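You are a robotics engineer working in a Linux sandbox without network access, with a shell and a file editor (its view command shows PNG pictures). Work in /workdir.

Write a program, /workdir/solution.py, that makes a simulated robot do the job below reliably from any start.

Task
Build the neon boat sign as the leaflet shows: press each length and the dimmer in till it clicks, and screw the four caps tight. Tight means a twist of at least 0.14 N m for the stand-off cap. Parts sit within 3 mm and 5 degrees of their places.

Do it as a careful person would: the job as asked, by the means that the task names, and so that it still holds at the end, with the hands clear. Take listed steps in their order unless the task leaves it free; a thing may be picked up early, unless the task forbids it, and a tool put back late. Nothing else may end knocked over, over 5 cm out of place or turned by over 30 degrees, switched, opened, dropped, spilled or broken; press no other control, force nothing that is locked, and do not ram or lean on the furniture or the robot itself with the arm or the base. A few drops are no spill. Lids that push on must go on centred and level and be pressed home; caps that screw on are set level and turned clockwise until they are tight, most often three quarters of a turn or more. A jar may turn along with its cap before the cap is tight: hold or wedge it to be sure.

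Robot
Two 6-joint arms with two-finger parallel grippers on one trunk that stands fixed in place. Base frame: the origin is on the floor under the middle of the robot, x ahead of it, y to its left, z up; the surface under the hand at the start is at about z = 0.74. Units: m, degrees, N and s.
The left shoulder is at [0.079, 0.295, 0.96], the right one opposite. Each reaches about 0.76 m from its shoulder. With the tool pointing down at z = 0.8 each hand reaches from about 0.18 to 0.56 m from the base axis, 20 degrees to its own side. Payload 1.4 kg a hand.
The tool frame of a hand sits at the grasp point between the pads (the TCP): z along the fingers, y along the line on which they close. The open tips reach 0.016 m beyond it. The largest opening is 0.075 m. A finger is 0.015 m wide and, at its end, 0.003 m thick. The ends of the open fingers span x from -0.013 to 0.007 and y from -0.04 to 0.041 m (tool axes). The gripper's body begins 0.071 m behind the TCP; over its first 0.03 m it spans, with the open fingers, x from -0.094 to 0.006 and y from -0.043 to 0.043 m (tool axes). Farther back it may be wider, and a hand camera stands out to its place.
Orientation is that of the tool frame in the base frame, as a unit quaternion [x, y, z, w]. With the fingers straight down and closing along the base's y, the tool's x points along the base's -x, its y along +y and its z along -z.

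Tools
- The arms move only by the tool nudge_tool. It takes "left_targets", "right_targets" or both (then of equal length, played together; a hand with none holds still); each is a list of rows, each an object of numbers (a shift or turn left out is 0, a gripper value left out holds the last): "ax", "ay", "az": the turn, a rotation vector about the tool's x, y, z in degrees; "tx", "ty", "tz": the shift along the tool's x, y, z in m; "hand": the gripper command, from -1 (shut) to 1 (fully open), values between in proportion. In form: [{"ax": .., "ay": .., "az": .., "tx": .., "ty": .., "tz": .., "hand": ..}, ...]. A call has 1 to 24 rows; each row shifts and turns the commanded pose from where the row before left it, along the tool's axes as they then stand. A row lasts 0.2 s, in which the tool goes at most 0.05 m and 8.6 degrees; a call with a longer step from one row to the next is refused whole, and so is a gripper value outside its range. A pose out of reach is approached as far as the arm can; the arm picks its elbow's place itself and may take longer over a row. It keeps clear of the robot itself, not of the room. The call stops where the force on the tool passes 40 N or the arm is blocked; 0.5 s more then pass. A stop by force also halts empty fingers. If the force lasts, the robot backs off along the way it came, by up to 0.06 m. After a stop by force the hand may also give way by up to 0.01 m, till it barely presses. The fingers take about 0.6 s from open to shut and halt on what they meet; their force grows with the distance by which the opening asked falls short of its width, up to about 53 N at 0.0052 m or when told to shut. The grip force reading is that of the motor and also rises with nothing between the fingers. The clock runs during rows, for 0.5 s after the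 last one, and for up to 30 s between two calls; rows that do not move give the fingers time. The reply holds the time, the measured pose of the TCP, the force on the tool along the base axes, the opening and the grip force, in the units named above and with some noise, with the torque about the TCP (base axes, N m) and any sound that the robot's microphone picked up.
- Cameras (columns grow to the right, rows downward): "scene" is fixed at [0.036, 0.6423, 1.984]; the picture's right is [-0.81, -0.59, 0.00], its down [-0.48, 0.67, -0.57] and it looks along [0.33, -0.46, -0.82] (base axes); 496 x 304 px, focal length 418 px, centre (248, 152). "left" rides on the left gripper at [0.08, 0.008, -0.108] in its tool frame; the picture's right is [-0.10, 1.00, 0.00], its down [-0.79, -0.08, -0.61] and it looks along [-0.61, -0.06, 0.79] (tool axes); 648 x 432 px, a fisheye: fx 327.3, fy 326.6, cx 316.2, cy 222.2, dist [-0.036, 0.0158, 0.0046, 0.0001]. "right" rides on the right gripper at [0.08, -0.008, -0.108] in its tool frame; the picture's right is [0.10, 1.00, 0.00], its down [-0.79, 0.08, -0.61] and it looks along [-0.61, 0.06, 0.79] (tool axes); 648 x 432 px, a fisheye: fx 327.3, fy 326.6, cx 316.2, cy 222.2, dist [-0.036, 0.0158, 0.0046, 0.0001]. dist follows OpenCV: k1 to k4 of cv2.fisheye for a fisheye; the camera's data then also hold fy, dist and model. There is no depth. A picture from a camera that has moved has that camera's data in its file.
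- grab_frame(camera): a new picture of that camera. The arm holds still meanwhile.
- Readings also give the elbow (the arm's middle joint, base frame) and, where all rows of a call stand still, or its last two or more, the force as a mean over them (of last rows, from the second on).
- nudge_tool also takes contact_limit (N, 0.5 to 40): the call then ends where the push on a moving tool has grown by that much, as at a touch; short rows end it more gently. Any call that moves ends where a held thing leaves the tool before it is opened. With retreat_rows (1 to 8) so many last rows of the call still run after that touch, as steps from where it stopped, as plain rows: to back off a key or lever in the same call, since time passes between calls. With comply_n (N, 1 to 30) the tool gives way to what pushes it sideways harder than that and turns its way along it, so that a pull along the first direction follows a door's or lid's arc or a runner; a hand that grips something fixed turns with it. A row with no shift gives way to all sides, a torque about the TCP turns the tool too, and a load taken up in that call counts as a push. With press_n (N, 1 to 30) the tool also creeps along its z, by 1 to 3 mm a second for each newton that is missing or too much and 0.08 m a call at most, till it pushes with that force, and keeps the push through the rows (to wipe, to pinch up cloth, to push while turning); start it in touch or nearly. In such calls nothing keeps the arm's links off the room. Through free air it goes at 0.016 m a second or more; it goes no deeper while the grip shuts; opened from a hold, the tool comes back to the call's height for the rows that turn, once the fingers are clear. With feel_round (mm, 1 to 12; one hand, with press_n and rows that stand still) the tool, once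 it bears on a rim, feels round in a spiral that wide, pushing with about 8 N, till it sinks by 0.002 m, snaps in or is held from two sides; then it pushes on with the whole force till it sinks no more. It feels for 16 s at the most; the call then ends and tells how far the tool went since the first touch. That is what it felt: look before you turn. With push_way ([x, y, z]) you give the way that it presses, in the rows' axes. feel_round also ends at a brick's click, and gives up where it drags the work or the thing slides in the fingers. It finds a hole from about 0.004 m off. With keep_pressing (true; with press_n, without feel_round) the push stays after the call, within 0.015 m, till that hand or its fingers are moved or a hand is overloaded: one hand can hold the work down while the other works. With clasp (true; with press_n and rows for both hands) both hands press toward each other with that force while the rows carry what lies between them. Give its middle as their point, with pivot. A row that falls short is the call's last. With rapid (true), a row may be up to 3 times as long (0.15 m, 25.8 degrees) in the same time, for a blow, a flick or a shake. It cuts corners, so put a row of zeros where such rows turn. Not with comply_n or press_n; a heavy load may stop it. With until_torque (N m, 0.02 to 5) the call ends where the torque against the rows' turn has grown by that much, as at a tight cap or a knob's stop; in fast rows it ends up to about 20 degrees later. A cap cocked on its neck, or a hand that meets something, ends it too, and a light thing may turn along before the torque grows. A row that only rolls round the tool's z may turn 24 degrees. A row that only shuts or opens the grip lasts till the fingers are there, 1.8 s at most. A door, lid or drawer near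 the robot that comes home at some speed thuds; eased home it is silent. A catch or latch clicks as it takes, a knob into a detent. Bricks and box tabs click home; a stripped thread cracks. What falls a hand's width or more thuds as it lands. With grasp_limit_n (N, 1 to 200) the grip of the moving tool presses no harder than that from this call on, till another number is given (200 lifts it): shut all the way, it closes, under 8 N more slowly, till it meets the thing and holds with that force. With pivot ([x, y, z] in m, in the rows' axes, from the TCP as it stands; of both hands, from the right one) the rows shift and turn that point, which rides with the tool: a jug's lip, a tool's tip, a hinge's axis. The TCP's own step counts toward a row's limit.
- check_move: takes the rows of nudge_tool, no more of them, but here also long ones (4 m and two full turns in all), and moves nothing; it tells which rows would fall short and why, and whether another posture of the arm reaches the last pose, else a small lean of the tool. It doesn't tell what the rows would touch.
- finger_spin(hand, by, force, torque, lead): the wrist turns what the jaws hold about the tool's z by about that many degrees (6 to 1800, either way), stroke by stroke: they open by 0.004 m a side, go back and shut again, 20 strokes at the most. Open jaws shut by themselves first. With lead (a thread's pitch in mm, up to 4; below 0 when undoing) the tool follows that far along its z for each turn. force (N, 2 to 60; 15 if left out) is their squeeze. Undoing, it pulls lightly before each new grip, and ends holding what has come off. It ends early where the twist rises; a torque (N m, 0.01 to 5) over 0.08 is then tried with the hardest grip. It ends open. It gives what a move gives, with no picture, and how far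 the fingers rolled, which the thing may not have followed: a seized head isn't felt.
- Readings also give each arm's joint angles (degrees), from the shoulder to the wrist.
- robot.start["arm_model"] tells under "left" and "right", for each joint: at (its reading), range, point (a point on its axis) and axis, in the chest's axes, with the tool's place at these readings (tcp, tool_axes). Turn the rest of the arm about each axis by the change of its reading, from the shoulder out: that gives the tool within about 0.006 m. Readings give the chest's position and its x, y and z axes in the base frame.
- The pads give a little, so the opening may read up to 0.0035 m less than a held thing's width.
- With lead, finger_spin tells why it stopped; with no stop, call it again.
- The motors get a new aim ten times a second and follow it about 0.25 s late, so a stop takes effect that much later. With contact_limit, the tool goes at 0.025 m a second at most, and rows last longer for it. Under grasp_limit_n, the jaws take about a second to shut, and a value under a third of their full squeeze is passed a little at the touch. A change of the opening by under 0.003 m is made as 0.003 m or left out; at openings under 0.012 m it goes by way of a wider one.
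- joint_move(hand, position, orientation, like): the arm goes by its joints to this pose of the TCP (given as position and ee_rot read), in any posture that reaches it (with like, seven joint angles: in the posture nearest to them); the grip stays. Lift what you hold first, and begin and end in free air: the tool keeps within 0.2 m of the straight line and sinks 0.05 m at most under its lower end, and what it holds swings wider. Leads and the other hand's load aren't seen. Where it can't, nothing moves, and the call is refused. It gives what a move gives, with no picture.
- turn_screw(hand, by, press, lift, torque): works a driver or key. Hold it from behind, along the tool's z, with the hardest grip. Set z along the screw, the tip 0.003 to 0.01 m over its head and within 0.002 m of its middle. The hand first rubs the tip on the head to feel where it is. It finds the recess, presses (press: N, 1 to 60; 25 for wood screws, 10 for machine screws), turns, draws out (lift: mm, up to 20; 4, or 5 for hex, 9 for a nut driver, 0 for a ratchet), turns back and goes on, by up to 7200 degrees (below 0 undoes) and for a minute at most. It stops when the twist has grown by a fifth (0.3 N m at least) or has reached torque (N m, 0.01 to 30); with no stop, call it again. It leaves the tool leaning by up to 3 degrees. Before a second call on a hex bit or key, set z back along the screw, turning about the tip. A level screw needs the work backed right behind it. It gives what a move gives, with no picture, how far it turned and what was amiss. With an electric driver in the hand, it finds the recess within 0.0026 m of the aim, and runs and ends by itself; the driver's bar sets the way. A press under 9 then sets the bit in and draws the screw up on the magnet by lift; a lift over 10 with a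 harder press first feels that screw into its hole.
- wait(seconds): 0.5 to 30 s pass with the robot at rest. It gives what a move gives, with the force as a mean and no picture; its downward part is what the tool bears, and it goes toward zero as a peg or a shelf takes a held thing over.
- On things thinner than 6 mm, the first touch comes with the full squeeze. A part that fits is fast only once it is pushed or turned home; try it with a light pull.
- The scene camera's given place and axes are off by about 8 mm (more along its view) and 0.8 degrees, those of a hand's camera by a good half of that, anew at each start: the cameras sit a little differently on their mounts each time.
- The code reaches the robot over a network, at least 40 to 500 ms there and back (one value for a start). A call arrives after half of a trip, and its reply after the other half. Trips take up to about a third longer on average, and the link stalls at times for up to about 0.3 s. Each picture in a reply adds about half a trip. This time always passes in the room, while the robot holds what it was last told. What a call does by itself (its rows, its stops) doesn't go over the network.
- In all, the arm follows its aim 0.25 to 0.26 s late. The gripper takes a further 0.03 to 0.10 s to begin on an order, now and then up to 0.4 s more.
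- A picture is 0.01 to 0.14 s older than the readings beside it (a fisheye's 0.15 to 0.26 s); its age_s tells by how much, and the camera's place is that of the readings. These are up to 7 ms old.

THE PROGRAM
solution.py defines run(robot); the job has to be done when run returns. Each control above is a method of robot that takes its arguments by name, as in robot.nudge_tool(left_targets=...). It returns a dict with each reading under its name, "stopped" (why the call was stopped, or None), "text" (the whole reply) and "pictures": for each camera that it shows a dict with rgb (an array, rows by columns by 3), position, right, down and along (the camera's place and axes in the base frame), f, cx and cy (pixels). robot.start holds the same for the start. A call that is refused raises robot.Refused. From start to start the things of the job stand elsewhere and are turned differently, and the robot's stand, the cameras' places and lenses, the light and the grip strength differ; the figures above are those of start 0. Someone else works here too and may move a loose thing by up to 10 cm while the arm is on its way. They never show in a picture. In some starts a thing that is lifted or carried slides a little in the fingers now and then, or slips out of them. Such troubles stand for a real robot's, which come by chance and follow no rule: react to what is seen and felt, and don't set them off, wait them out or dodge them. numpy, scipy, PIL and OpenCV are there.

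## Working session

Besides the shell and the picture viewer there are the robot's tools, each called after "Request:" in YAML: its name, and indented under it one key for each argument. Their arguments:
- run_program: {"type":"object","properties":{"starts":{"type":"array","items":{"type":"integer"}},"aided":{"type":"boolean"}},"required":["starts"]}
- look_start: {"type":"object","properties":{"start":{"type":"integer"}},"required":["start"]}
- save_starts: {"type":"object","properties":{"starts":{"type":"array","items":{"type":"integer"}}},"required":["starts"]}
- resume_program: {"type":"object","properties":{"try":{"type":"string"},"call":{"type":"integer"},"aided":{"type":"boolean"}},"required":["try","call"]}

Start 0 reads:
time_s: 0.0
left_position: [0.3271, 0.2268, 0.971]
left_ee_rot: [0.005, 1.0, 0.002, 0.008]
left_ft_force: [0.2, -0.2, 0.4]
left_moment: [0.02, 0.01, 0.02]
left_width: 0.0749
left_grip_force: 0.0
left_joint angles: [13.5, 9.6, 0.0, 96.0, 73.5, 90.4, 12.9]
left_elbow: [0.1219, 0.2851, 1.2199]
right_position: [0.2816, -0.4302, 0.969]
right_ee_rot: [0.007, 1.0, 0.0, -0.01]
right_ft_force: [1.1, 0.0, 0.1]
right_moment: [-0.03, 0.02, 0.02]
right_width: 0.0749
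right_grip_force: 0.0
right_joint angles: [-25.9, 6.2, 0.0, 100.8, 74.1, 90.4, -25.2]
right_elbow: [0.104, -0.321, 1.2219]
chest position: [0.0002, -0.0001, 0.96]
chest axes: [[1.0, -0.0002, 0.0], [0.0002, 1.0, 0.0], [0.0, 0.0, 1.0]]
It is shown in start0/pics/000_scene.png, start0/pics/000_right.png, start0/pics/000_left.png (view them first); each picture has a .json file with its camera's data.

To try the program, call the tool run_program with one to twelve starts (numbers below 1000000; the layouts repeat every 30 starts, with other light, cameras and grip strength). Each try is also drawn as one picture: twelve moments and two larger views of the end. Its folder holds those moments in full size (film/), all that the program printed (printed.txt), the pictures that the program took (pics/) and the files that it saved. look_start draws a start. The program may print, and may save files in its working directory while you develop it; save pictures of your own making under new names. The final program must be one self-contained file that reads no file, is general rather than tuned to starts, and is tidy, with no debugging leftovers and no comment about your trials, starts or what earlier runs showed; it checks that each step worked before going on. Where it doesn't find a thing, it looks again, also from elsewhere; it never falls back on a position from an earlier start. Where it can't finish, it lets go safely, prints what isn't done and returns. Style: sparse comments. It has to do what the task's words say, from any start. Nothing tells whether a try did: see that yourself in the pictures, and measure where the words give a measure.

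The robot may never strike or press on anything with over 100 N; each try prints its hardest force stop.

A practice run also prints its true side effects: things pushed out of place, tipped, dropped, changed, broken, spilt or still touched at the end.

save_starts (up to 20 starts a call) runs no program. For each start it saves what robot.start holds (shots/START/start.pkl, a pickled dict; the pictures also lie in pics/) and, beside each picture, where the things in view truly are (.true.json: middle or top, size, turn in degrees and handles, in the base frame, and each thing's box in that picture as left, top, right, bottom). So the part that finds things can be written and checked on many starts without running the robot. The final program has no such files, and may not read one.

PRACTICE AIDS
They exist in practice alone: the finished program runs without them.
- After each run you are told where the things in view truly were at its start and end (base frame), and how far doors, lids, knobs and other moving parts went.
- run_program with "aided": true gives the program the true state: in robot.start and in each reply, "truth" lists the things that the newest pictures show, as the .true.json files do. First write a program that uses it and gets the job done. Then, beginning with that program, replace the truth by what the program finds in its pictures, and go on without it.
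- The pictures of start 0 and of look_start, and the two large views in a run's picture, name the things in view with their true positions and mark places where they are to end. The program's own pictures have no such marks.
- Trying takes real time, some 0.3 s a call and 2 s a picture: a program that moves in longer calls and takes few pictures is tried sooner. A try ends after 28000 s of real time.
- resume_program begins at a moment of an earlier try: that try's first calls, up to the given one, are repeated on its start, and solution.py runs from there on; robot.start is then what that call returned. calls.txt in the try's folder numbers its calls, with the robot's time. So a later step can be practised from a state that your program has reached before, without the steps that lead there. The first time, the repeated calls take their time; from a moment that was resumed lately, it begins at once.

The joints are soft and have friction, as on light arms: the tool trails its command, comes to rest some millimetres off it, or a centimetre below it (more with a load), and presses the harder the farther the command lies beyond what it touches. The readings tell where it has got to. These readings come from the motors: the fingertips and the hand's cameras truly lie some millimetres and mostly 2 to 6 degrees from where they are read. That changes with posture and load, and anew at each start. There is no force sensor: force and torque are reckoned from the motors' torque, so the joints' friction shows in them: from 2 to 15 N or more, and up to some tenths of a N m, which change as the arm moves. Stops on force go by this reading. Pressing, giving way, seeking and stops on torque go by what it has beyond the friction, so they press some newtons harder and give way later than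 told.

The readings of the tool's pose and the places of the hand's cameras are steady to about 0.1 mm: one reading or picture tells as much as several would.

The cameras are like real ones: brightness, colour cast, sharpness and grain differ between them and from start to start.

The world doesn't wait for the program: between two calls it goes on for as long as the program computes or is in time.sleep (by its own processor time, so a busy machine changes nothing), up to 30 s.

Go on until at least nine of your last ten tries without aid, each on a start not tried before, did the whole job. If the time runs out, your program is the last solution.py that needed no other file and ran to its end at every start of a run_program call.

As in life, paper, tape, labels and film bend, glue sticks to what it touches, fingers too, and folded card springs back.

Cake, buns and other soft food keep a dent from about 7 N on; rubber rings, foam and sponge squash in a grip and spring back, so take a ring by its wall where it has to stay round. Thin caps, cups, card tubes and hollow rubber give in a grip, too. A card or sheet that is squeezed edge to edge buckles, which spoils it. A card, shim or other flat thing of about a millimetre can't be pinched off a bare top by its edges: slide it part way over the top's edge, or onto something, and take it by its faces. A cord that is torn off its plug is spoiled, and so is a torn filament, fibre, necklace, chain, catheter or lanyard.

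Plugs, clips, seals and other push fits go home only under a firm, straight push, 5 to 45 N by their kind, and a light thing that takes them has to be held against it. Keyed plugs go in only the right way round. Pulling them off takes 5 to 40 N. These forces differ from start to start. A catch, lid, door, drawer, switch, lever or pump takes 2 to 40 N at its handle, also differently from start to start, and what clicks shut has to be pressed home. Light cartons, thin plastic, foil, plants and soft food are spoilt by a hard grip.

```bash
cd /workdir; ls -laR . | head -60; for f in start0/pics/*.json; do echo $f; cat $f; echo; done; nproc; free -g; python3 -V; pip list 2>/dev/null | head -80
```

```text
.:
total 16
drwxr-xr-x  4 agent agent 4096 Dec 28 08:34 .
drwxr-xr-x 22 root  root  4096 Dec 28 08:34 ..
drwxr-xr-x  2 agent agent 4096 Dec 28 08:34 pics
drwxr-xr-x  3 agent agent 4096 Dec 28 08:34 start0

./pics:
total 8
drwxr-xr-x 2 agent agent 4096 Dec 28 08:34 .
drwxr-xr-x 4 agent agent 4096 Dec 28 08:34 ..

./start0:
total 12
drwxr-xr-x 3 agent agent 4096 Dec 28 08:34 .
drwxr-xr-x 4 agent agent 4096 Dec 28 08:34 ..
drwxr-xr-x 2 agent agent 4096 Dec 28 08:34 pics

./start0/pics:
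total 1088
drwxr-xr-x 2 agent agent   4096 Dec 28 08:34 .
drwxr-xr-x 3 agent agent   4096 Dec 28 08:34 ..
-rw-r--r-- 1 agent agent    271 Jan  1  1970 000_left.json
-rw-r--r-- 1 agent agent 445818 Jan  1  1970 000_left.png
-rw-r--r-- 1 agent agent    272 Jan  1  1970 000_right.json
-rw-r--r-- 1 agent agent 409678 Jan  1  1970 000_right.png
-rw-r--r-- 1 agent agent    196 Jan  1  1970 000_scene.json
-rw-r--r-- 1 agent agent 231600 Jan  1  1970 000_scene.png
start0/pics/000_left.json
{"position": [0.2464, 0.2351, 1.0772], "right": [0.1092, 0.994, 0.0058], "down": [0.7777, -0.089, 0.6222], "along": [0.619, -0.0634, -0.7828], "f": 327.3, "cx": 316.2, "cy": 222.2, "fy": 326.6, "dist": [-0.036, 0.0158, 0.0046, 0.0001], "model": "fisheye", "age_s": 0.156}
start0/pics/000_right.json
{"position": [0.2039, -0.437, 1.0779], "right": [-0.0833, 0.9965, 0.0036], "down": [0.8011, 0.0648, 0.595], "along": [0.5927, 0.0525, -0.8037], "f": 327.3, "cx": 316.2, "cy": 222.2, "fy": 326.6, "dist": [-0.036, 0.0158, 0.0046, 0.0001], "model": "fisheye", "age_s": 0.248}
start0/pics/000_scene.json
{"position": [0.036, 0.6423, 1.984], "right": [-0.8107, -0.5855, 0.0], "down": [-0.4829, 0.6687, -0.5653], "along": [0.3309, -0.4583, -0.8249], "f": 417.6, "cx": 248.0, "cy": 152.0, "age_s": 0.05}
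2
               total        used        free      shared  buff/cache   available
Mem:               3           0           3           0           0           3
Swap:              0           0           0
Python 3.13.15
```

View /workdir/start0/pics/000_scene.png

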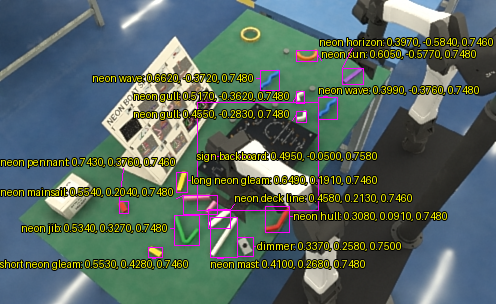

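View /workdir/start0/pics/000_right.png

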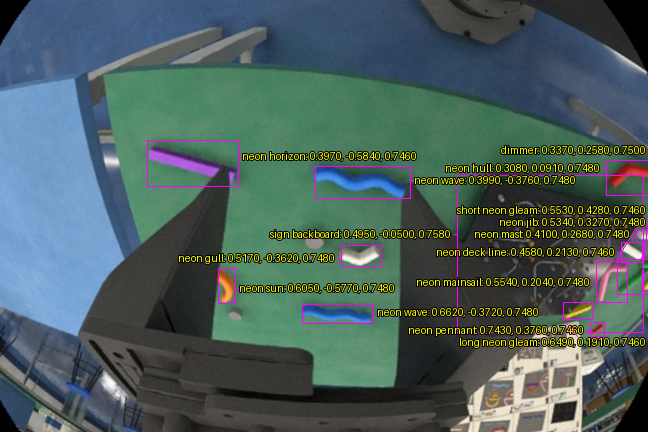

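View /workdir/start0/pics/000_left.png

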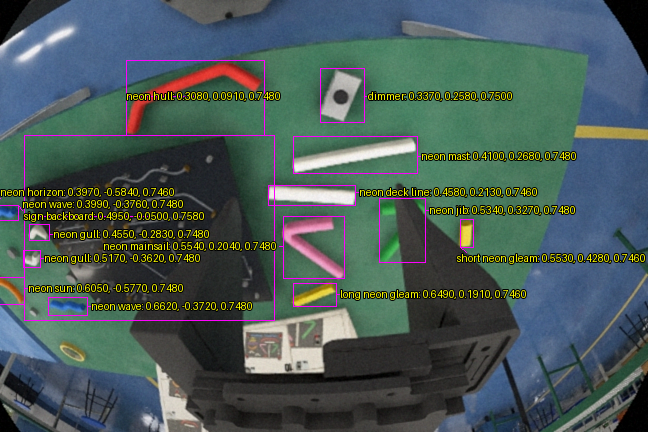

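Request:
save_starts:
  starts: [0,1,2,3,4,5,6,7,8,9,10,11,12,13,14,15,16,17,18,19]

```text
shots/0: start.pkl, pics/000_scene.true.json, pics/000_right.true.json, pics/000_left.true.json
shots/1: start.pkl, pics/000_scene.true.json, pics/000_right.true.json, pics/000_left.true.json
shots/2: start.pkl, pics/000_scene.true.json, pics/000_right.true.json, pics/000_left.true.json
shots/3: start.pkl, pics/000_scene.true.json, pics/000_right.true.json, pics/000_left.true.json
shots/4: start.pkl, pics/000_scene.true.json, pics/000_right.true.json, pics/000_left.true.json
shots/5: start.pkl, pics/000_scene.true.json, pics/000_right.true.json, pics/000_left.true.json
shots/6: start.pkl, pics/000_scene.true.json, pics/000_right.true.json, pics/000_left.true.json
shots/7: start.pkl, pics/000_scene.true.json, pics/000_right.true.json, pics/000_left.true.json
shots/8: start.pkl, pics/000_scene.true.json, pics/000_right.true.json, pics/000_left.true.json
shots/9: start.pkl, pics/000_scene.true.json, pics/000_right.true.json, pics/000_left.true.json
shots/10: start.pkl, pics/000_scene.true.json, pics/000_right.true.json, pics/000_left.true.json
shots/11: start.pkl, pics/000_scene.true.json, pics/000_right.true.json, pics/000_left.true.json
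shots/12: start.pkl, pics/000_scene.true.json, pics/000_right.true.json, pics/000_left.true.json
shots/13: start.pkl, pics/000_scene.true.json, pics/000_right.true.json, pics/000_left.true.json
shots/14: start.pkl, pics/000_scene.true.json, pics/000_right.true.json, pics/000_left.true.json
shots/15: start.pkl, pics/000_scene.true.json, pics/000_right.true.json, pics/000_left.true.json
shots/16: start.pkl, pics/000_scene.true.json, pics/000_right.true.json, pics/000_left.true.json
shots/17: start.pkl, pics/000_scene.true.json, pics/000_right.true.json, pics/000_left.true.json
shots/18: start.pkl, pics/000_scene.true.json, pics/000_right.true.json, pics/000_left.true.json
shots/19: start.pkl, pics/000_scene.true.json, pics/000_right.true.json, pics/000_left.true.json
```

Request:
look_start:
  start: 1

```text
time_s: 0.0
left_position: [0.322, 0.0979, 0.9731]
left_ee_rot: [0.004, 1.0, -0.001, 0.006]
left_ft_force: [0.0, 1.2, 1.0]
left_moment: [-0.02, 0.0, 0.01]
left_width: 0.075
left_grip_force: 0.1
left_joint angles: [33.6, 20.3, 0.0, 82.0, 77.1, 90.2, 33.2]
left_elbow: [0.153, 0.2381, 1.2078]
right_position: [0.2524, -0.4692, 0.9699]
right_ee_rot: [0.007, 1.0, 0.0, -0.015]
right_ft_force: [0.7, 0.5, -0.4]
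right_moment: [-0.01, 0.02, -0.03]
right_width: 0.075
right_grip_force: 0.1
right_joint angles: [-35.2, 5.5, 0.0, 101.4, 74.5, 90.9, -34.3]
right_elbow: [0.097, -0.326, 1.2231]
chest position: [-0.0001, -0.0, 0.9599]
chest axes: [[1.0, -0.0002, 0.0], [0.0002, 1.0, 0.0], [0.0, 0.0, 1.0]]
pictures: runs/002_start1/pics/000_scene.png, runs/002_start1/pics/000_right.png, runs/002_start1/pics/000_left.png
```

```bash
cd /workdir; ls -R shots/0 runs | head -40; cat shots/0/pics/000_scene.true.json; echo; python3 -c "
import pickle
d=pickle.load(open('shots/0/start.pkl','rb'))
for k,v in d.items():
    if k=='pictures':
        for c,p in v.items(): print(c,{a:(b if a!='rgb' else b.shape) for a,b in p.items()})
    else: print(k,repr(v))
"; python3 -c "
import numpy,scipy,cv2,PIL
print(numpy.__version__,scipy.__version__,cv2.__version__,PIL.__version__)"; python3 -c "help('modules')" 2>/dev/null | tr -s ' ' '\n' | sort | tr '\n' ' '; which gcc g++ cc
```

```text
runs:
002_start1

runs/002_start1:
pics

runs/002_start1/pics:
000_left.json
000_left.png
000_right.json
000_right.png
000_scene.json
000_scene.png

shots/0:
pics
start.pkl

shots/0/pics:
000_left.json
000_left.png
000_left.true.json
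000_right.json
000_right.png
000_right.true.json
000_scene.json
000_scene.png
000_scene.true.json
{"time_s": 0.0, "things": [{"name": "sign backboard", "centre": [0.495, -0.05, 0.758], "size": [0.36, 0.27, 0.036], "yaw": -90.0, "tilt": 0, "foot_top_z": [0.74, 0.776], "box": [197, 102, 318, 210]}, {"name": "neon wave", "centre": [0.399, -0.376, 0.748], "size": [0.121, 0.022, 0.015], "yaw": -92.0, "tilt": 0, "foot_top_z": [0.74, 0.755], "box": [318, 97, 337, 119]}, {"name": "neon wave", "centre": [0.662, -0.372, 0.748], "size": [0.121, 0.022, 0.015], "yaw": 89.0, "tilt": 0, "foot_top_z": [0.74, 0.755], "box": [260, 70, 279, 90]}, {"name": "neon hull", "centre": [0.308, 0.091, 0.748], "size": [0.173, 0.04, 0.015], "yaw": -84.0, "tilt": 0, "foot_top_z": [0.74, 0.755], "box": [265, 206, 289, 232]}, {"name": "neon deck line", "centre": [0.458, 0.213, 0.746], "size": [0.104, 0.012, 0.015], "yaw": -102.0, "tilt": 90, "foot_top_z": [0.74, 0.752], "box": [208, 209, 230, 228]}, {"name": "neon mast", "centre": [0.41, 0.268, 0.748], "size": [0.012, 0.14, 0.015], "yaw": 5.0, "tilt": 0, "foot_top_z": [0.74, 0.755], "box": [210, 217, 237, 257]}, {"name": "neon pennant", "centre": [0.743, 0.376, 0.746], "size": [0.036, 0.012, 0.015], "yaw": 158.0, "tilt": 90, "foot_top_z": [0.74, 0.752], "box": [119, 201, 128, 213]}, {"name": "neon mainsail", "centre": [0.554, 0.204, 0.748], "size": [0.072, 0.107, 0.015], "yaw": -88.0, "tilt": 0, "foot_top_z": [0.74, 0.755], "box": [183, 195, 217, 214]}, {"name": "neon jib", "centre": [0.534, 0.327, 0.748], "size": [0.064, 0.097, 0.015], "yaw": -88.0, "tilt": 0, "foot_top_z": [0.74, 0.755], "box": [174, 215, 199, 245]}, {"name": "neon sun", "centre": [0.605, -0.577, 0.748], "size": [0.092, 0.046, 0.015], "yaw": 45.0, "tilt": 0, "foot_top_z": [0.74, 0.755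], "box": [296, 50, 317, 61]}, {"name": "neon horizon", "centre": [0.397, -0.584, 0.746], "size": [0.112, 0.012, 0.015], "yaw": 77.0, "tilt": 90, "foot_top_z": [0.74, 0.752], "box": [342, 68, 363, 84]}, {"name": "long neon gleam", "centre": [0.649, 0.191, 0.746], "size": [0.072, 0.012, 0.015], "yaw": 115.0, "tilt": 90, "foot_top_z": [0.74, 0.752], "box": [176, 172, 187, 192]}, {"name": "short neon gleam", "centre": [0.553, 0.428, 0.746], "size": [0.04, 0.012, 0.015], "yaw": 7.0, "tilt": 90, "foot_top_z": [0.74, 0.752], "box": [148, 247, 162, 257]}, {"name": "neon gull", "centre": [0.455, -0.283, 0.748], "size": [0.055, 0.025, 0.015], "yaw": -98.0, "tilt": 0, "foot_top_z": [0.74, 0.755], "box": [296, 111, 306, 122]}, {"name": "neon gull", "centre": [0.517, -0.362, 0.748], "size": [0.055, 0.025, 0.015], "yaw": 102.0, "tilt": 0, "foot_top_z": [0.74, 0.755], "box": [296, 91, 304, 103]}, {"name": "dimmer", "centre": [0.337, 0.258, 0.75], "size": [0.026, 0.05, 0.021], "yaw": 63.0, "tilt": 0, "foot_top_z": [0.74, 0.761], "box": [237, 237, 253, 256]}]}
stopped None
text 'time_s: 0.0\nleft_position: [0.3271, 0.2268, 0.971]\nleft_ee_rot: [0.005, 1.0, 0.002, 0.008]\nleft_ft_force: [0.2, -0.2, 0.4]\nleft_moment: [0.02, 0.01, 0.02]\nleft_width: 0.0749\nleft_grip_force: 0.0\nleft_joint angles: [13.5, 9.6, 0.0, 96.0, 73.5, 90.4, 12.9]\nleft_elbow: [0.1219, 0.2851, 1.2199]\nright_position: [0.2816, -0.4302, 0.969]\nright_ee_rot: [0.007, 1.0, 0.0, -0.01]\nright_ft_force: [1.1, 0.0, 0.1]\nright_moment: [-0.03, 0.02, 0.02]\nright_width: 0.0749\nright_grip_force: 0.0\nright_joint angles: [-25.9, 6.2, 0.0, 100.8, 74.1, 90.4, -25.2]\nright_elbow: [0.104, -0.321, 1.2219]\nchest position: [0.0002, -0.0001, 0.96]\nchest axes: [[1.0, -0.0002, 0.0], [0.0002, 1.0, 0.0], [0.0, 0.0, 1.0]]'
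time_s 0.0
left_position [0.3271, 0.2268, 0.971]
left_ee_rot [0.005, 1.0, 0.002, 0.008]
left_ft_force [0.2, -0.2, 0.4]
left_moment [0.02, 0.01, 0.02]
left_width 0.0749
left_grip_force 0.0
left_joint angles [13.5, 9.6, 0.0, 96.0, 73.5, 90.4, 12.9]
left_elbow [0.1219, 0.2851, 1.2199]
right_position [0.2816, -0.4302, 0.969]
right_ee_rot [0.007, 1.0, 0.0, -0.01]
right_ft_force [1.1, 0.0, 0.1]
right_moment [-0.03, 0.02, 0.02]
right_width 0.0749
right_grip_force 0.0
right_joint angles [-25.9, 6.2, 0.0, 100.8, 74.1, 90.4, -25.2]
right_elbow [0.104, -0.321, 1.2219]
chest position [0.0002, -0.0001, 0.96]
chest axes [[1.0, -0.0002, 0.0], [0.0002, 1.0, 0.0], [0.0, 0.0, 1.0]]
scene {'position': array([0.036 , 0.6423, 1.984 ]), 'right': array([-0.8107, -0.5855,  0.    ]), 'down': array([-0.4829,  0.6687, -0.5653]), 'along': array([ 0.3309, -0.4583, -0.8249]), 'f': 417.6, 'cx': 248.0, 'cy': 152.0, 'age_s': 0.05, 'rgb': (304, 496, 3)}
right {'position': array([ 0.2039, -0.437 ,  1.0779]), 'right': array([-0.0833,  0.9965,  0.0036]), 'down': array([0.8011, 0.0648, 0.595 ]), 'along': array([ 0.5927,  0.0525, -0.8037]), 'f': 327.3, 'cx': 316.2, 'cy': 222.2, 'fy': 326.6, 'dist': array([-0.036 ,  0.0158,  0.0046,  0.0001]), 'model': 'fisheye', 'age_s': 0.248, 'rgb': (432, 648, 3)}
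left {'position': array([0.2464, 0.2351, 1.0772]), 'right': array([0.1092, 0.994 , 0.0058]), 'down': array([ 0.7777, -0.089 ,  0.6222]), 'along': array([ 0.619 , -0.0634, -0.7828]), 'f': 327.3, 'cx': 316.2, 'cy': 222.2, 'fy': 326.6, 'dist': array([-0.036 ,  0.0158,  0.0046,  0.0001]), 'model': 'fisheye', 'age_s': 0.156, 'rgb': (432, 648, 3)}
arm_model {'left': {'at': [13.53, 9.63, 0.0, 96.02, 73.53, 90.4, 12.9], 'range': [[-148.0, 173.0], [-88.0, 118.0], [0.0, 0.0], [2.0, 175.0], [-88.0, 88.0], [2.0, 178.0], [-118.0, 118.0]], 'point': [[0.06, 0.3, -0.0409], [0.0794, 0.2953, 0.0], [0.0794, 0.2953, 0.0], [0.1224, 0.285, 0.2603], [0.3675, 0.226, 0.252], [0.4069, 0.2165, 0.1785], [0.3691, 0.2259, 0.1427]], 'axis': [[0.0, 0.0, -1.0], [0.2339, 0.9723, 0.0], [0.0, 0.0, 0.0], [0.2339, 0.9723, 0.0], [0.2339, 0.9723, 0.0], [0.9722, -0.2339, 0.0143], [-0.0155, -0.0034, 0.9999]], 'slides': [False, False, False, False, False, False, False], 'tcp': [0.3271, 0.2268, 0.011], 'tool_axes': [[-0.9998, 0.0109, -0.0155], [0.0109, 0.9999, 0.0036], [0.0155, 0.0034, -0.9999]]}, 'right': {'at': [-25.92, 6.2, 0.0, 100.76, 74.07, 90.45, -25.16], 'range': [[-148.0, 173.0], [-88.0, 118.0], [0.0, 0.0], [2.0, 175.0], [-88.0, 88.0], [2.0, 178.0], [-118.0, 118.0]], 'point': [[0.06, -0.3, -0.0409], [0.078, -0.3087, 0.0], [0.078, -0.3087, 0.0], [0.1037, -0.3212, 0.2625], [0.3302, -0.4313, 0.2484], [0.3645, -0.448, 0.1737], [0.3283, -0.4307, 0.1391]], 'axis': [[0.0, 0.0, 1.0], [0.4371, 0.8994, 0.0], [0.0, 0.0, 0.0], [0.4371, 0.8994, 0.0], [0.4371, 0.8994, 0.0], [-0.8993, 0.437, 0.018], [-0.0196, 0.0008, -0.9998]], 'slides': [False, False, False, False, False, False, False], 'tcp': [0.2817, -0.43, 0.009], 'tool_axes': [[-0.9997, 0.0131, 0.0196], [0.0131, 0.9999, 0.0006], [-0.0196, 0.0008, -0.9998]]}}
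2.3.5 1.16.1 4.12.0 12.3.0
 "modules "spam". Enter I OpenGL Or, PIL Please __future__ __hello__ __phello__ _abc _aix_support _android_support _apple_support _ast _asyncio _bisect _blake2 _bz2 _codecs _codecs_cn _codecs_hk _codecs_iso2022 _codecs_jp _codecs_kr _codecs_tw _collections _collections_abc _colorize _compat_pickle _compression _contextvars _csv _ctypes _ctypes_test _curses _curses_panel _datetime _dbm _decimal _elementtree _functools _gdbm _hashlib _heapq _imp _interpchannels _interpqueues _interpreters _io _ios_support _json _locale _lsprof _lzma _markupbase _md5 _multibytecodec _multiprocessing _opcode _opcode_metadata _operator _osx_support _pickle _posixshmem _posixsubprocess _py_abc _pydatetime _pydecimal _pyio _pylong _pyrepl _queue _random _sha1 _sha2 _sha3 _signal _sitebuiltins _socket _sqlite3 _sre _ssl _stat _statistics _string _strptime _struct _suggestions _symtable _sysconfig _sysconfigdata__linux_x86_64-linux-gnu _testbuffer _testcapi _testclinic _testclinic_limited _testexternalinspection _testimportmultiple _testinternalcapi _testlimitedcapi _testmultiphase _testsinglephase _thread _threading_local _tokenize _tracemalloc _typing _uuid _warnings _weakref _weakrefset _xxtestfuzz _zoneinfo a a abc absl all antigravity any argparse array ast asyncio atexit available base64 bdb binascii bisect builtins bz2 cProfile calendar cmath cmd code codecs codeop collections colorsys compileall concurrent configparser contain contextlib contextvars copy copyreg csv ctypes curses cv2 dataclasses datetime dbm decimal difflib dis doctest email encodings ensurepip enum errno etils faulthandler fcntl filecmp fileinput fnmatch for fractions fsspec ftplib functools gather gc genericpath get getopt getpass gettext glfw glob graphlib grp gzip hashlib heapq help. hmac html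 http idlelib imaplib importlib importlib_resources inspect io ipaddress itertools json keyword linecache list locale logging lzma mailbox marshal math mimetypes mmap module modulefinder modules modules... moment more mujoco multiprocessing name name netrc ntpath nturl2path numbers numpy of opcode operator optparse or os pathlib pdb pickle pickletools pkgutil platform plistlib poplib posix posixpath pprint profile pstats pty pwd py_compile pyclbr pydoc pydoc_data pyexpat queue quopri random re readline reprlib resource rlcompleter robot_link runpy sched scipy search secrets select selectors shelve shlex shutil signal site smtplib socket socketserver spam" sqlite3 sre_compile sre_constants sre_parse ssl stat statistics string string stringprep struct subprocess summary symtable sys sysconfig syslog tabnanny tarfile tempfile termios test textwrap the this threading time timeit tkinter to to token tokenize tomllib trace traceback tracemalloc tty turtle turtledemo type types typing typing_extensions unicodedata unittest urllib uuid venv wait warnings wave weakref webbrowser while whose wsgiref xml xmlrpc xxlimited xxlimited_35 xxsubtype zipapp zipfile zipimport zipp zlib zoneinfo which: no gcc in (/usr/local/sbin:/usr/local/bin:/usr/sbin:/usr/bin:/sbin:/bin)
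which: no g++ in (/usr/local/sbin:/usr/local/bin:/usr/sbin:/usr/bin:/sbin:/bin)
which: no cc in (/usr/local/sbin:/usr/local/bin:/usr/sbin:/usr/bin:/sbin:/bin)
```

View /workdir/runs/002_start1/pics/000_scene.png

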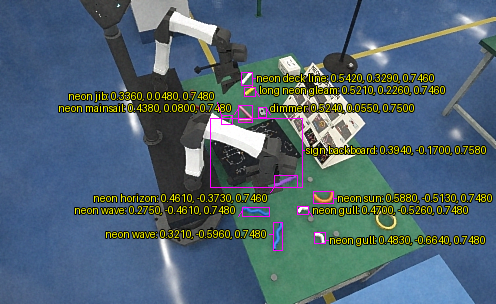

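```bash
cd /workdir; mkdir -p tmp; cat > tmp/mont.py <<'E'
import sys,cv2,numpy as np
def mont(files,cols,scale=1,out='tmp/m.png'):
    ims=[cv2.imread(f) for f in files]
    ims=[cv2.resize(i,None,fx=scale,fy=scale,interpolation=cv2.INTER_CUBIC) for i in ims]
    h=max(i.shape[0] for i in ims);w=max(i.shape[1] for i in ims)
    rows=(len(ims)+cols-1)//cols
    M=np.zeros((rows*h,cols*w,3),np.uint8)
    for k,i in enumerate(ims):
        M[k//cols*h:k//cols*h+i.shape[0],k%cols*w:k%cols*w+i.shape[1]]=i
    cv2.imwrite(out,M)
if __name__=='__main__':
    mont(sys.argv[4:],int(sys.argv[2]),float(sys.argv[3]),sys.argv[1])
E
python3 tmp/mont.py tmp/a.png 1 3 shots/0/pics/000_scene.png
python3 tmp/mont.py tmp/b.png 3 1.2 shots/{1,2,3,4,5,6,7,8,9,10,11,12}/pics/000_scene.png
python3 tmp/mont.py tmp/c.png 1 2.5 shots/1/pics/000_left.png
```

```text
(no output)
```

View /workdir/tmp/a.png

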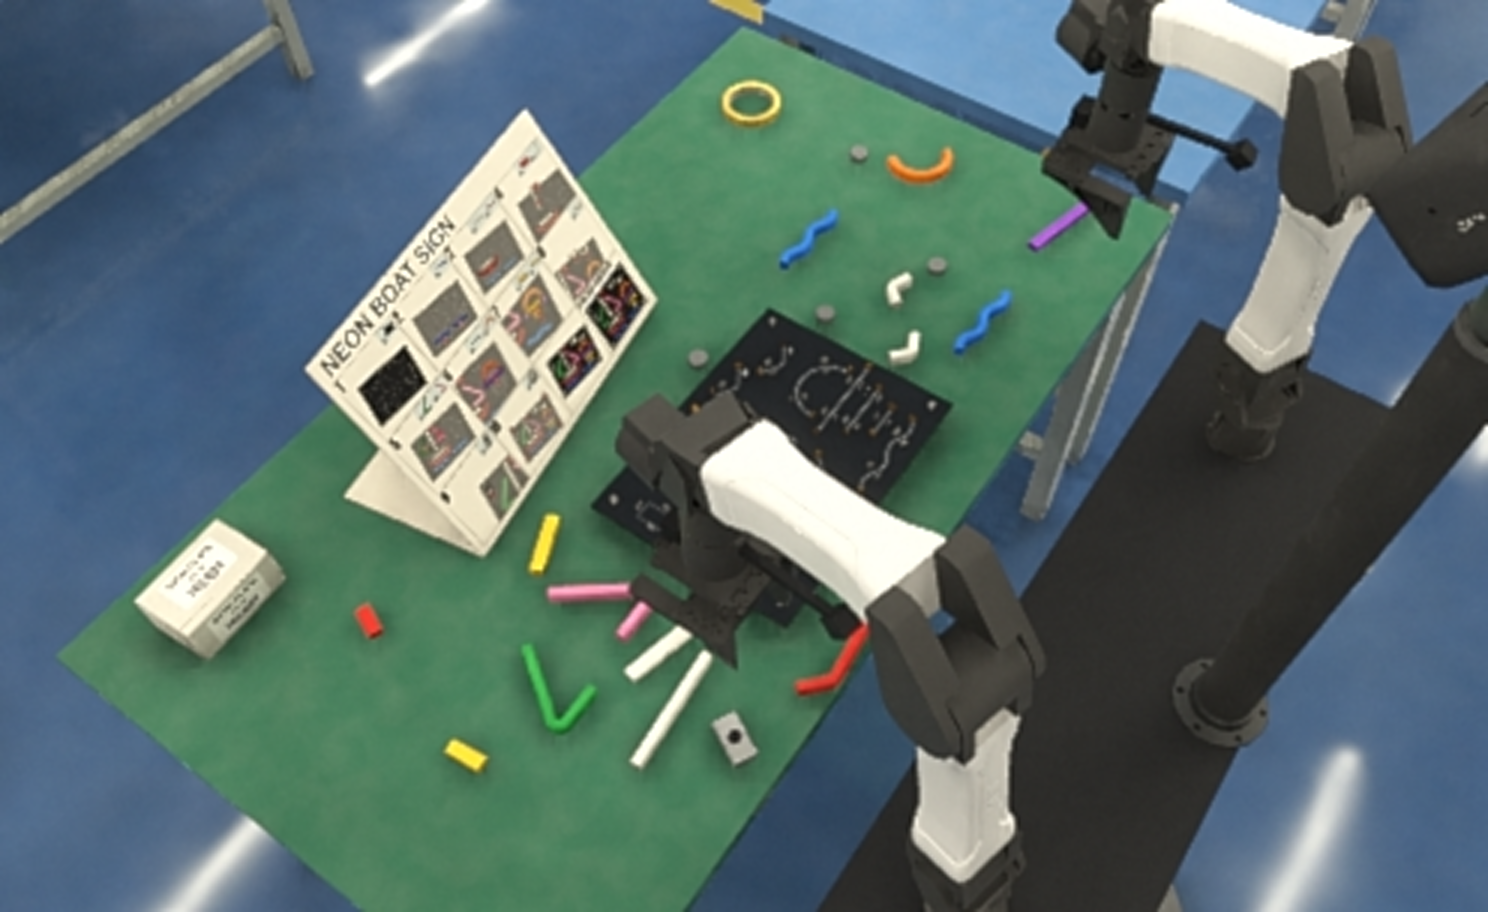

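View /workdir/tmp/b.png

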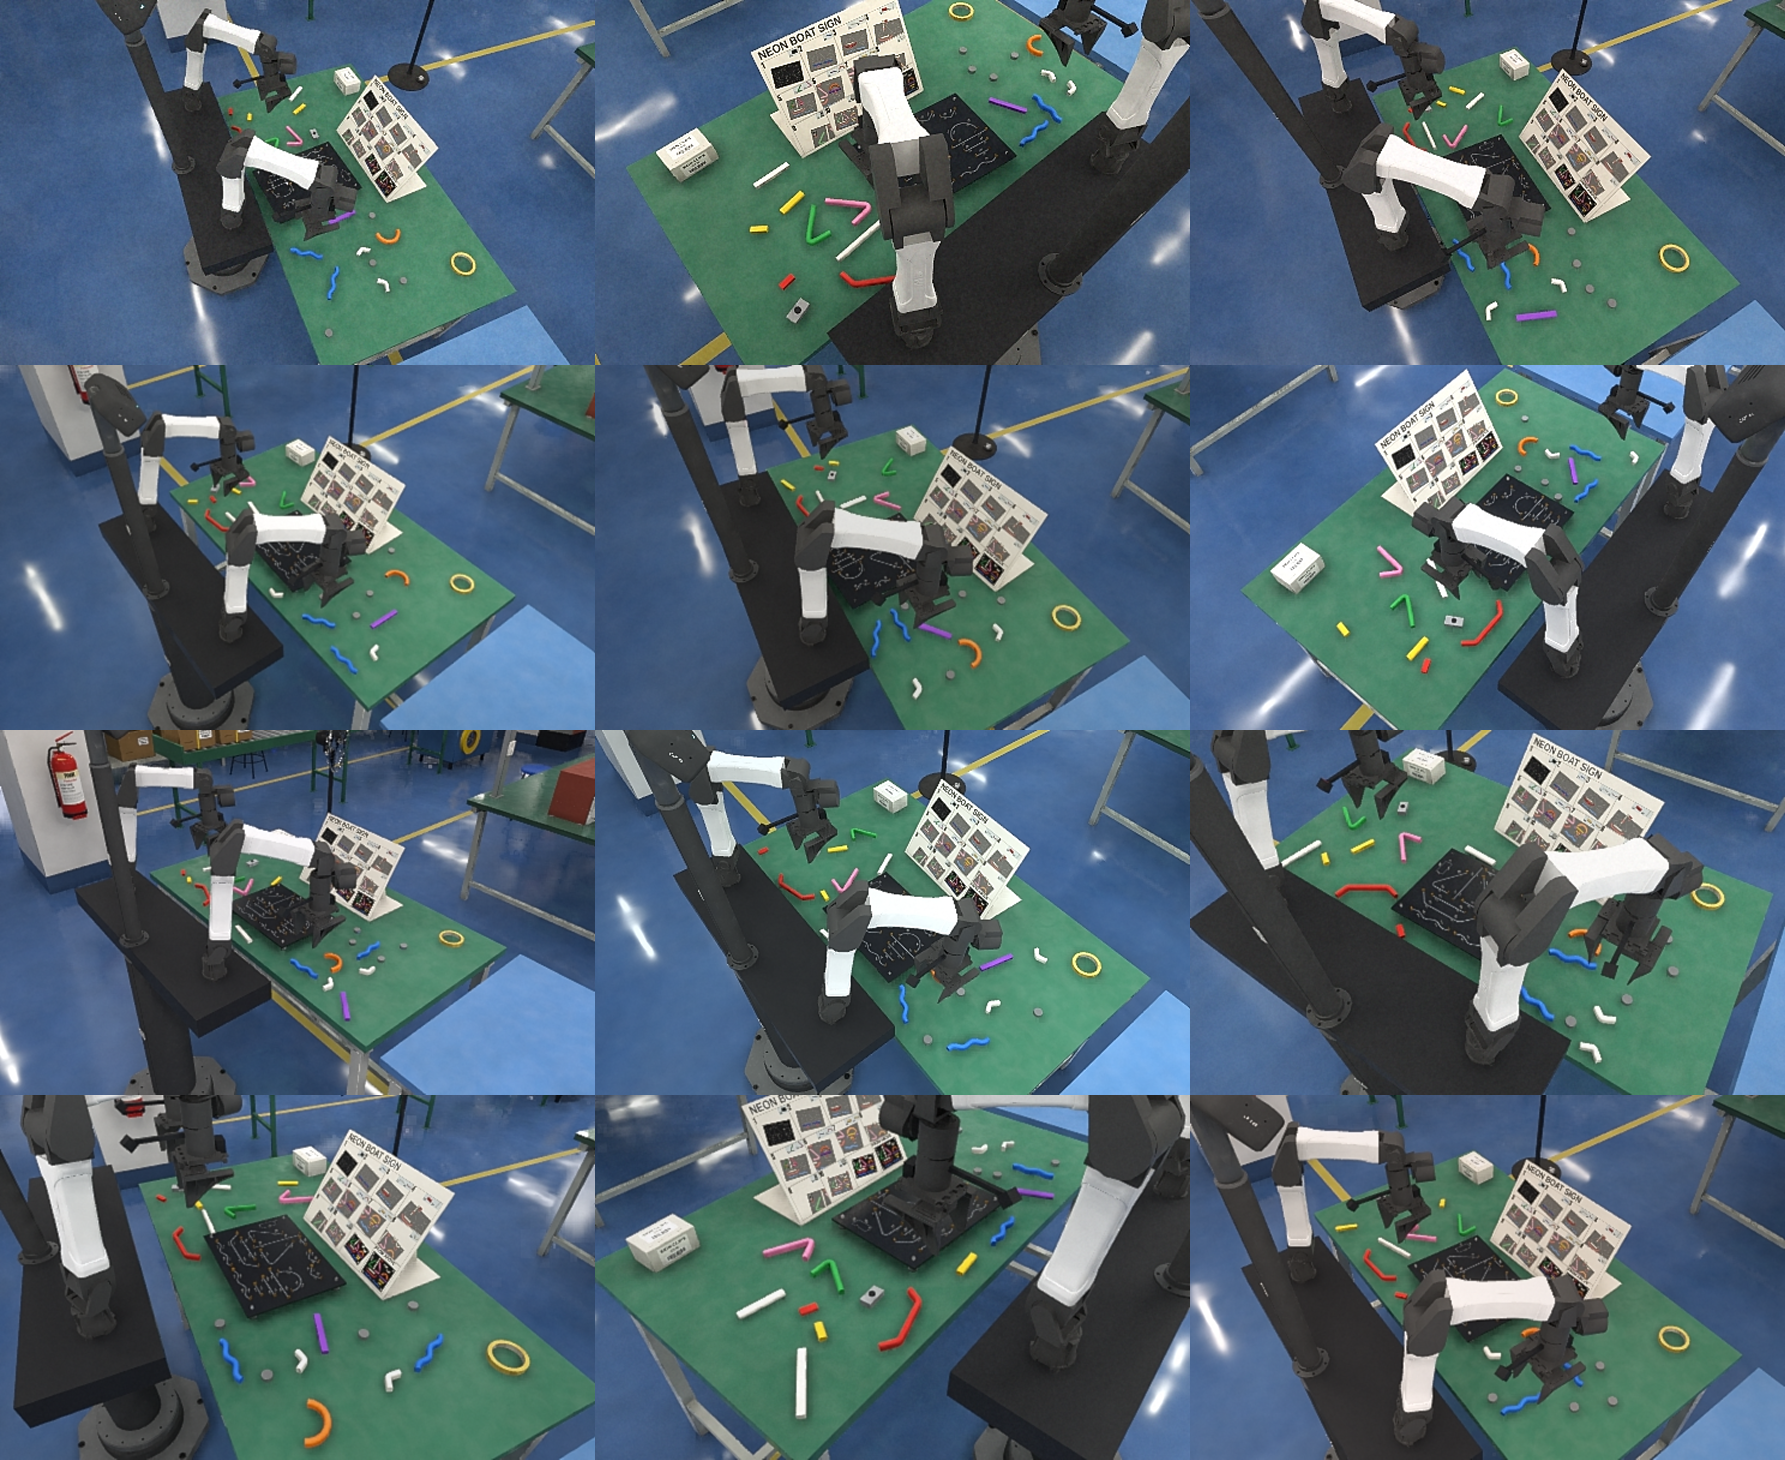

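View /workdir/tmp/c.png

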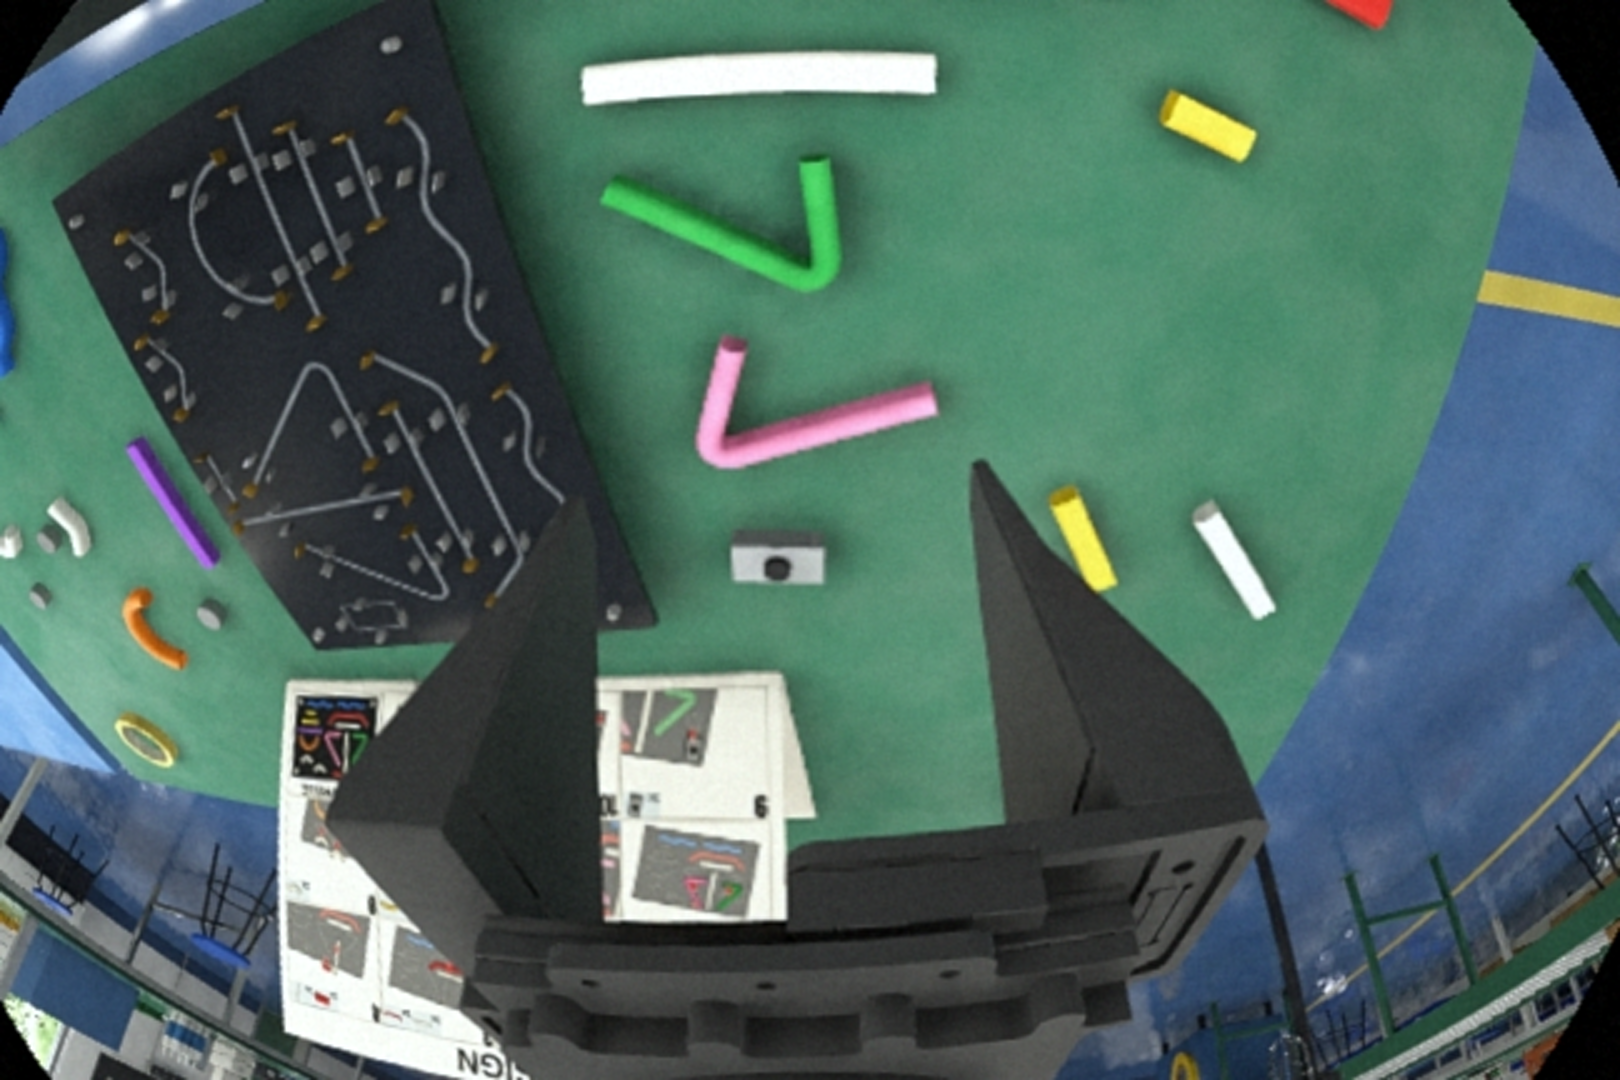

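Request:
save_starts:
  starts: [20,21,22,23,24,25,26,27,28,29,30,31,32,33,34,35,36,37,38,39]

```text
shots/20: start.pkl, pics/000_scene.true.json, pics/000_right.true.json, pics/000_left.true.json
shots/21: start.pkl, pics/000_scene.true.json, pics/000_right.true.json, pics/000_left.true.json
shots/22: start.pkl, pics/000_scene.true.json, pics/000_right.true.json, pics/000_left.true.json
shots/23: start.pkl, pics/000_scene.true.json, pics/000_right.true.json, pics/000_left.true.json
shots/24: start.pkl, pics/000_scene.true.json, pics/000_right.true.json, pics/000_left.true.json
shots/25: start.pkl, pics/000_scene.true.json, pics/000_right.true.json, pics/000_left.true.json
shots/26: start.pkl, pics/000_scene.true.json, pics/000_right.true.json, pics/000_left.true.json
shots/27: start.pkl, pics/000_scene.true.json, pics/000_right.true.json, pics/000_left.true.json
shots/28: start.pkl, pics/000_scene.true.json, pics/000_right.true.json, pics/000_left.true.json
shots/29: start.pkl, pics/000_scene.true.json, pics/000_right.true.json, pics/000_left.true.json
shots/30: start.pkl, pics/000_scene.true.json, pics/000_right.true.json, pics/000_left.true.json
shots/31: start.pkl, pics/000_scene.true.json, pics/000_right.true.json, pics/000_left.true.json
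shots/32: start.pkl, pics/000_scene.true.json, pics/000_right.true.json, pics/000_left.true.json
shots/33: start.pkl, pics/000_scene.true.json, pics/000_right.true.json, pics/000_left.true.json
shots/34: start.pkl, pics/000_scene.true.json, pics/000_right.true.json, pics/000_left.true.json
shots/35: start.pkl, pics/000_scene.true.json, pics/000_right.true.json, pics/000_left.true.json
shots/36: start.pkl, pics/000_scene.true.json, pics/000_right.true.json, pics/000_left.true.json
shots/37: start.pkl, pics/000_scene.true.json, pics/000_right.true.json, pics/000_left.true.json
shots/38: start.pkl, pics/000_scene.true.json, pics/000_right.true.json, pics/000_left.true.json
shots/39: start.pkl, pics/000_scene.true.json, pics/000_right.true.json, pics/000_left.true.json
```

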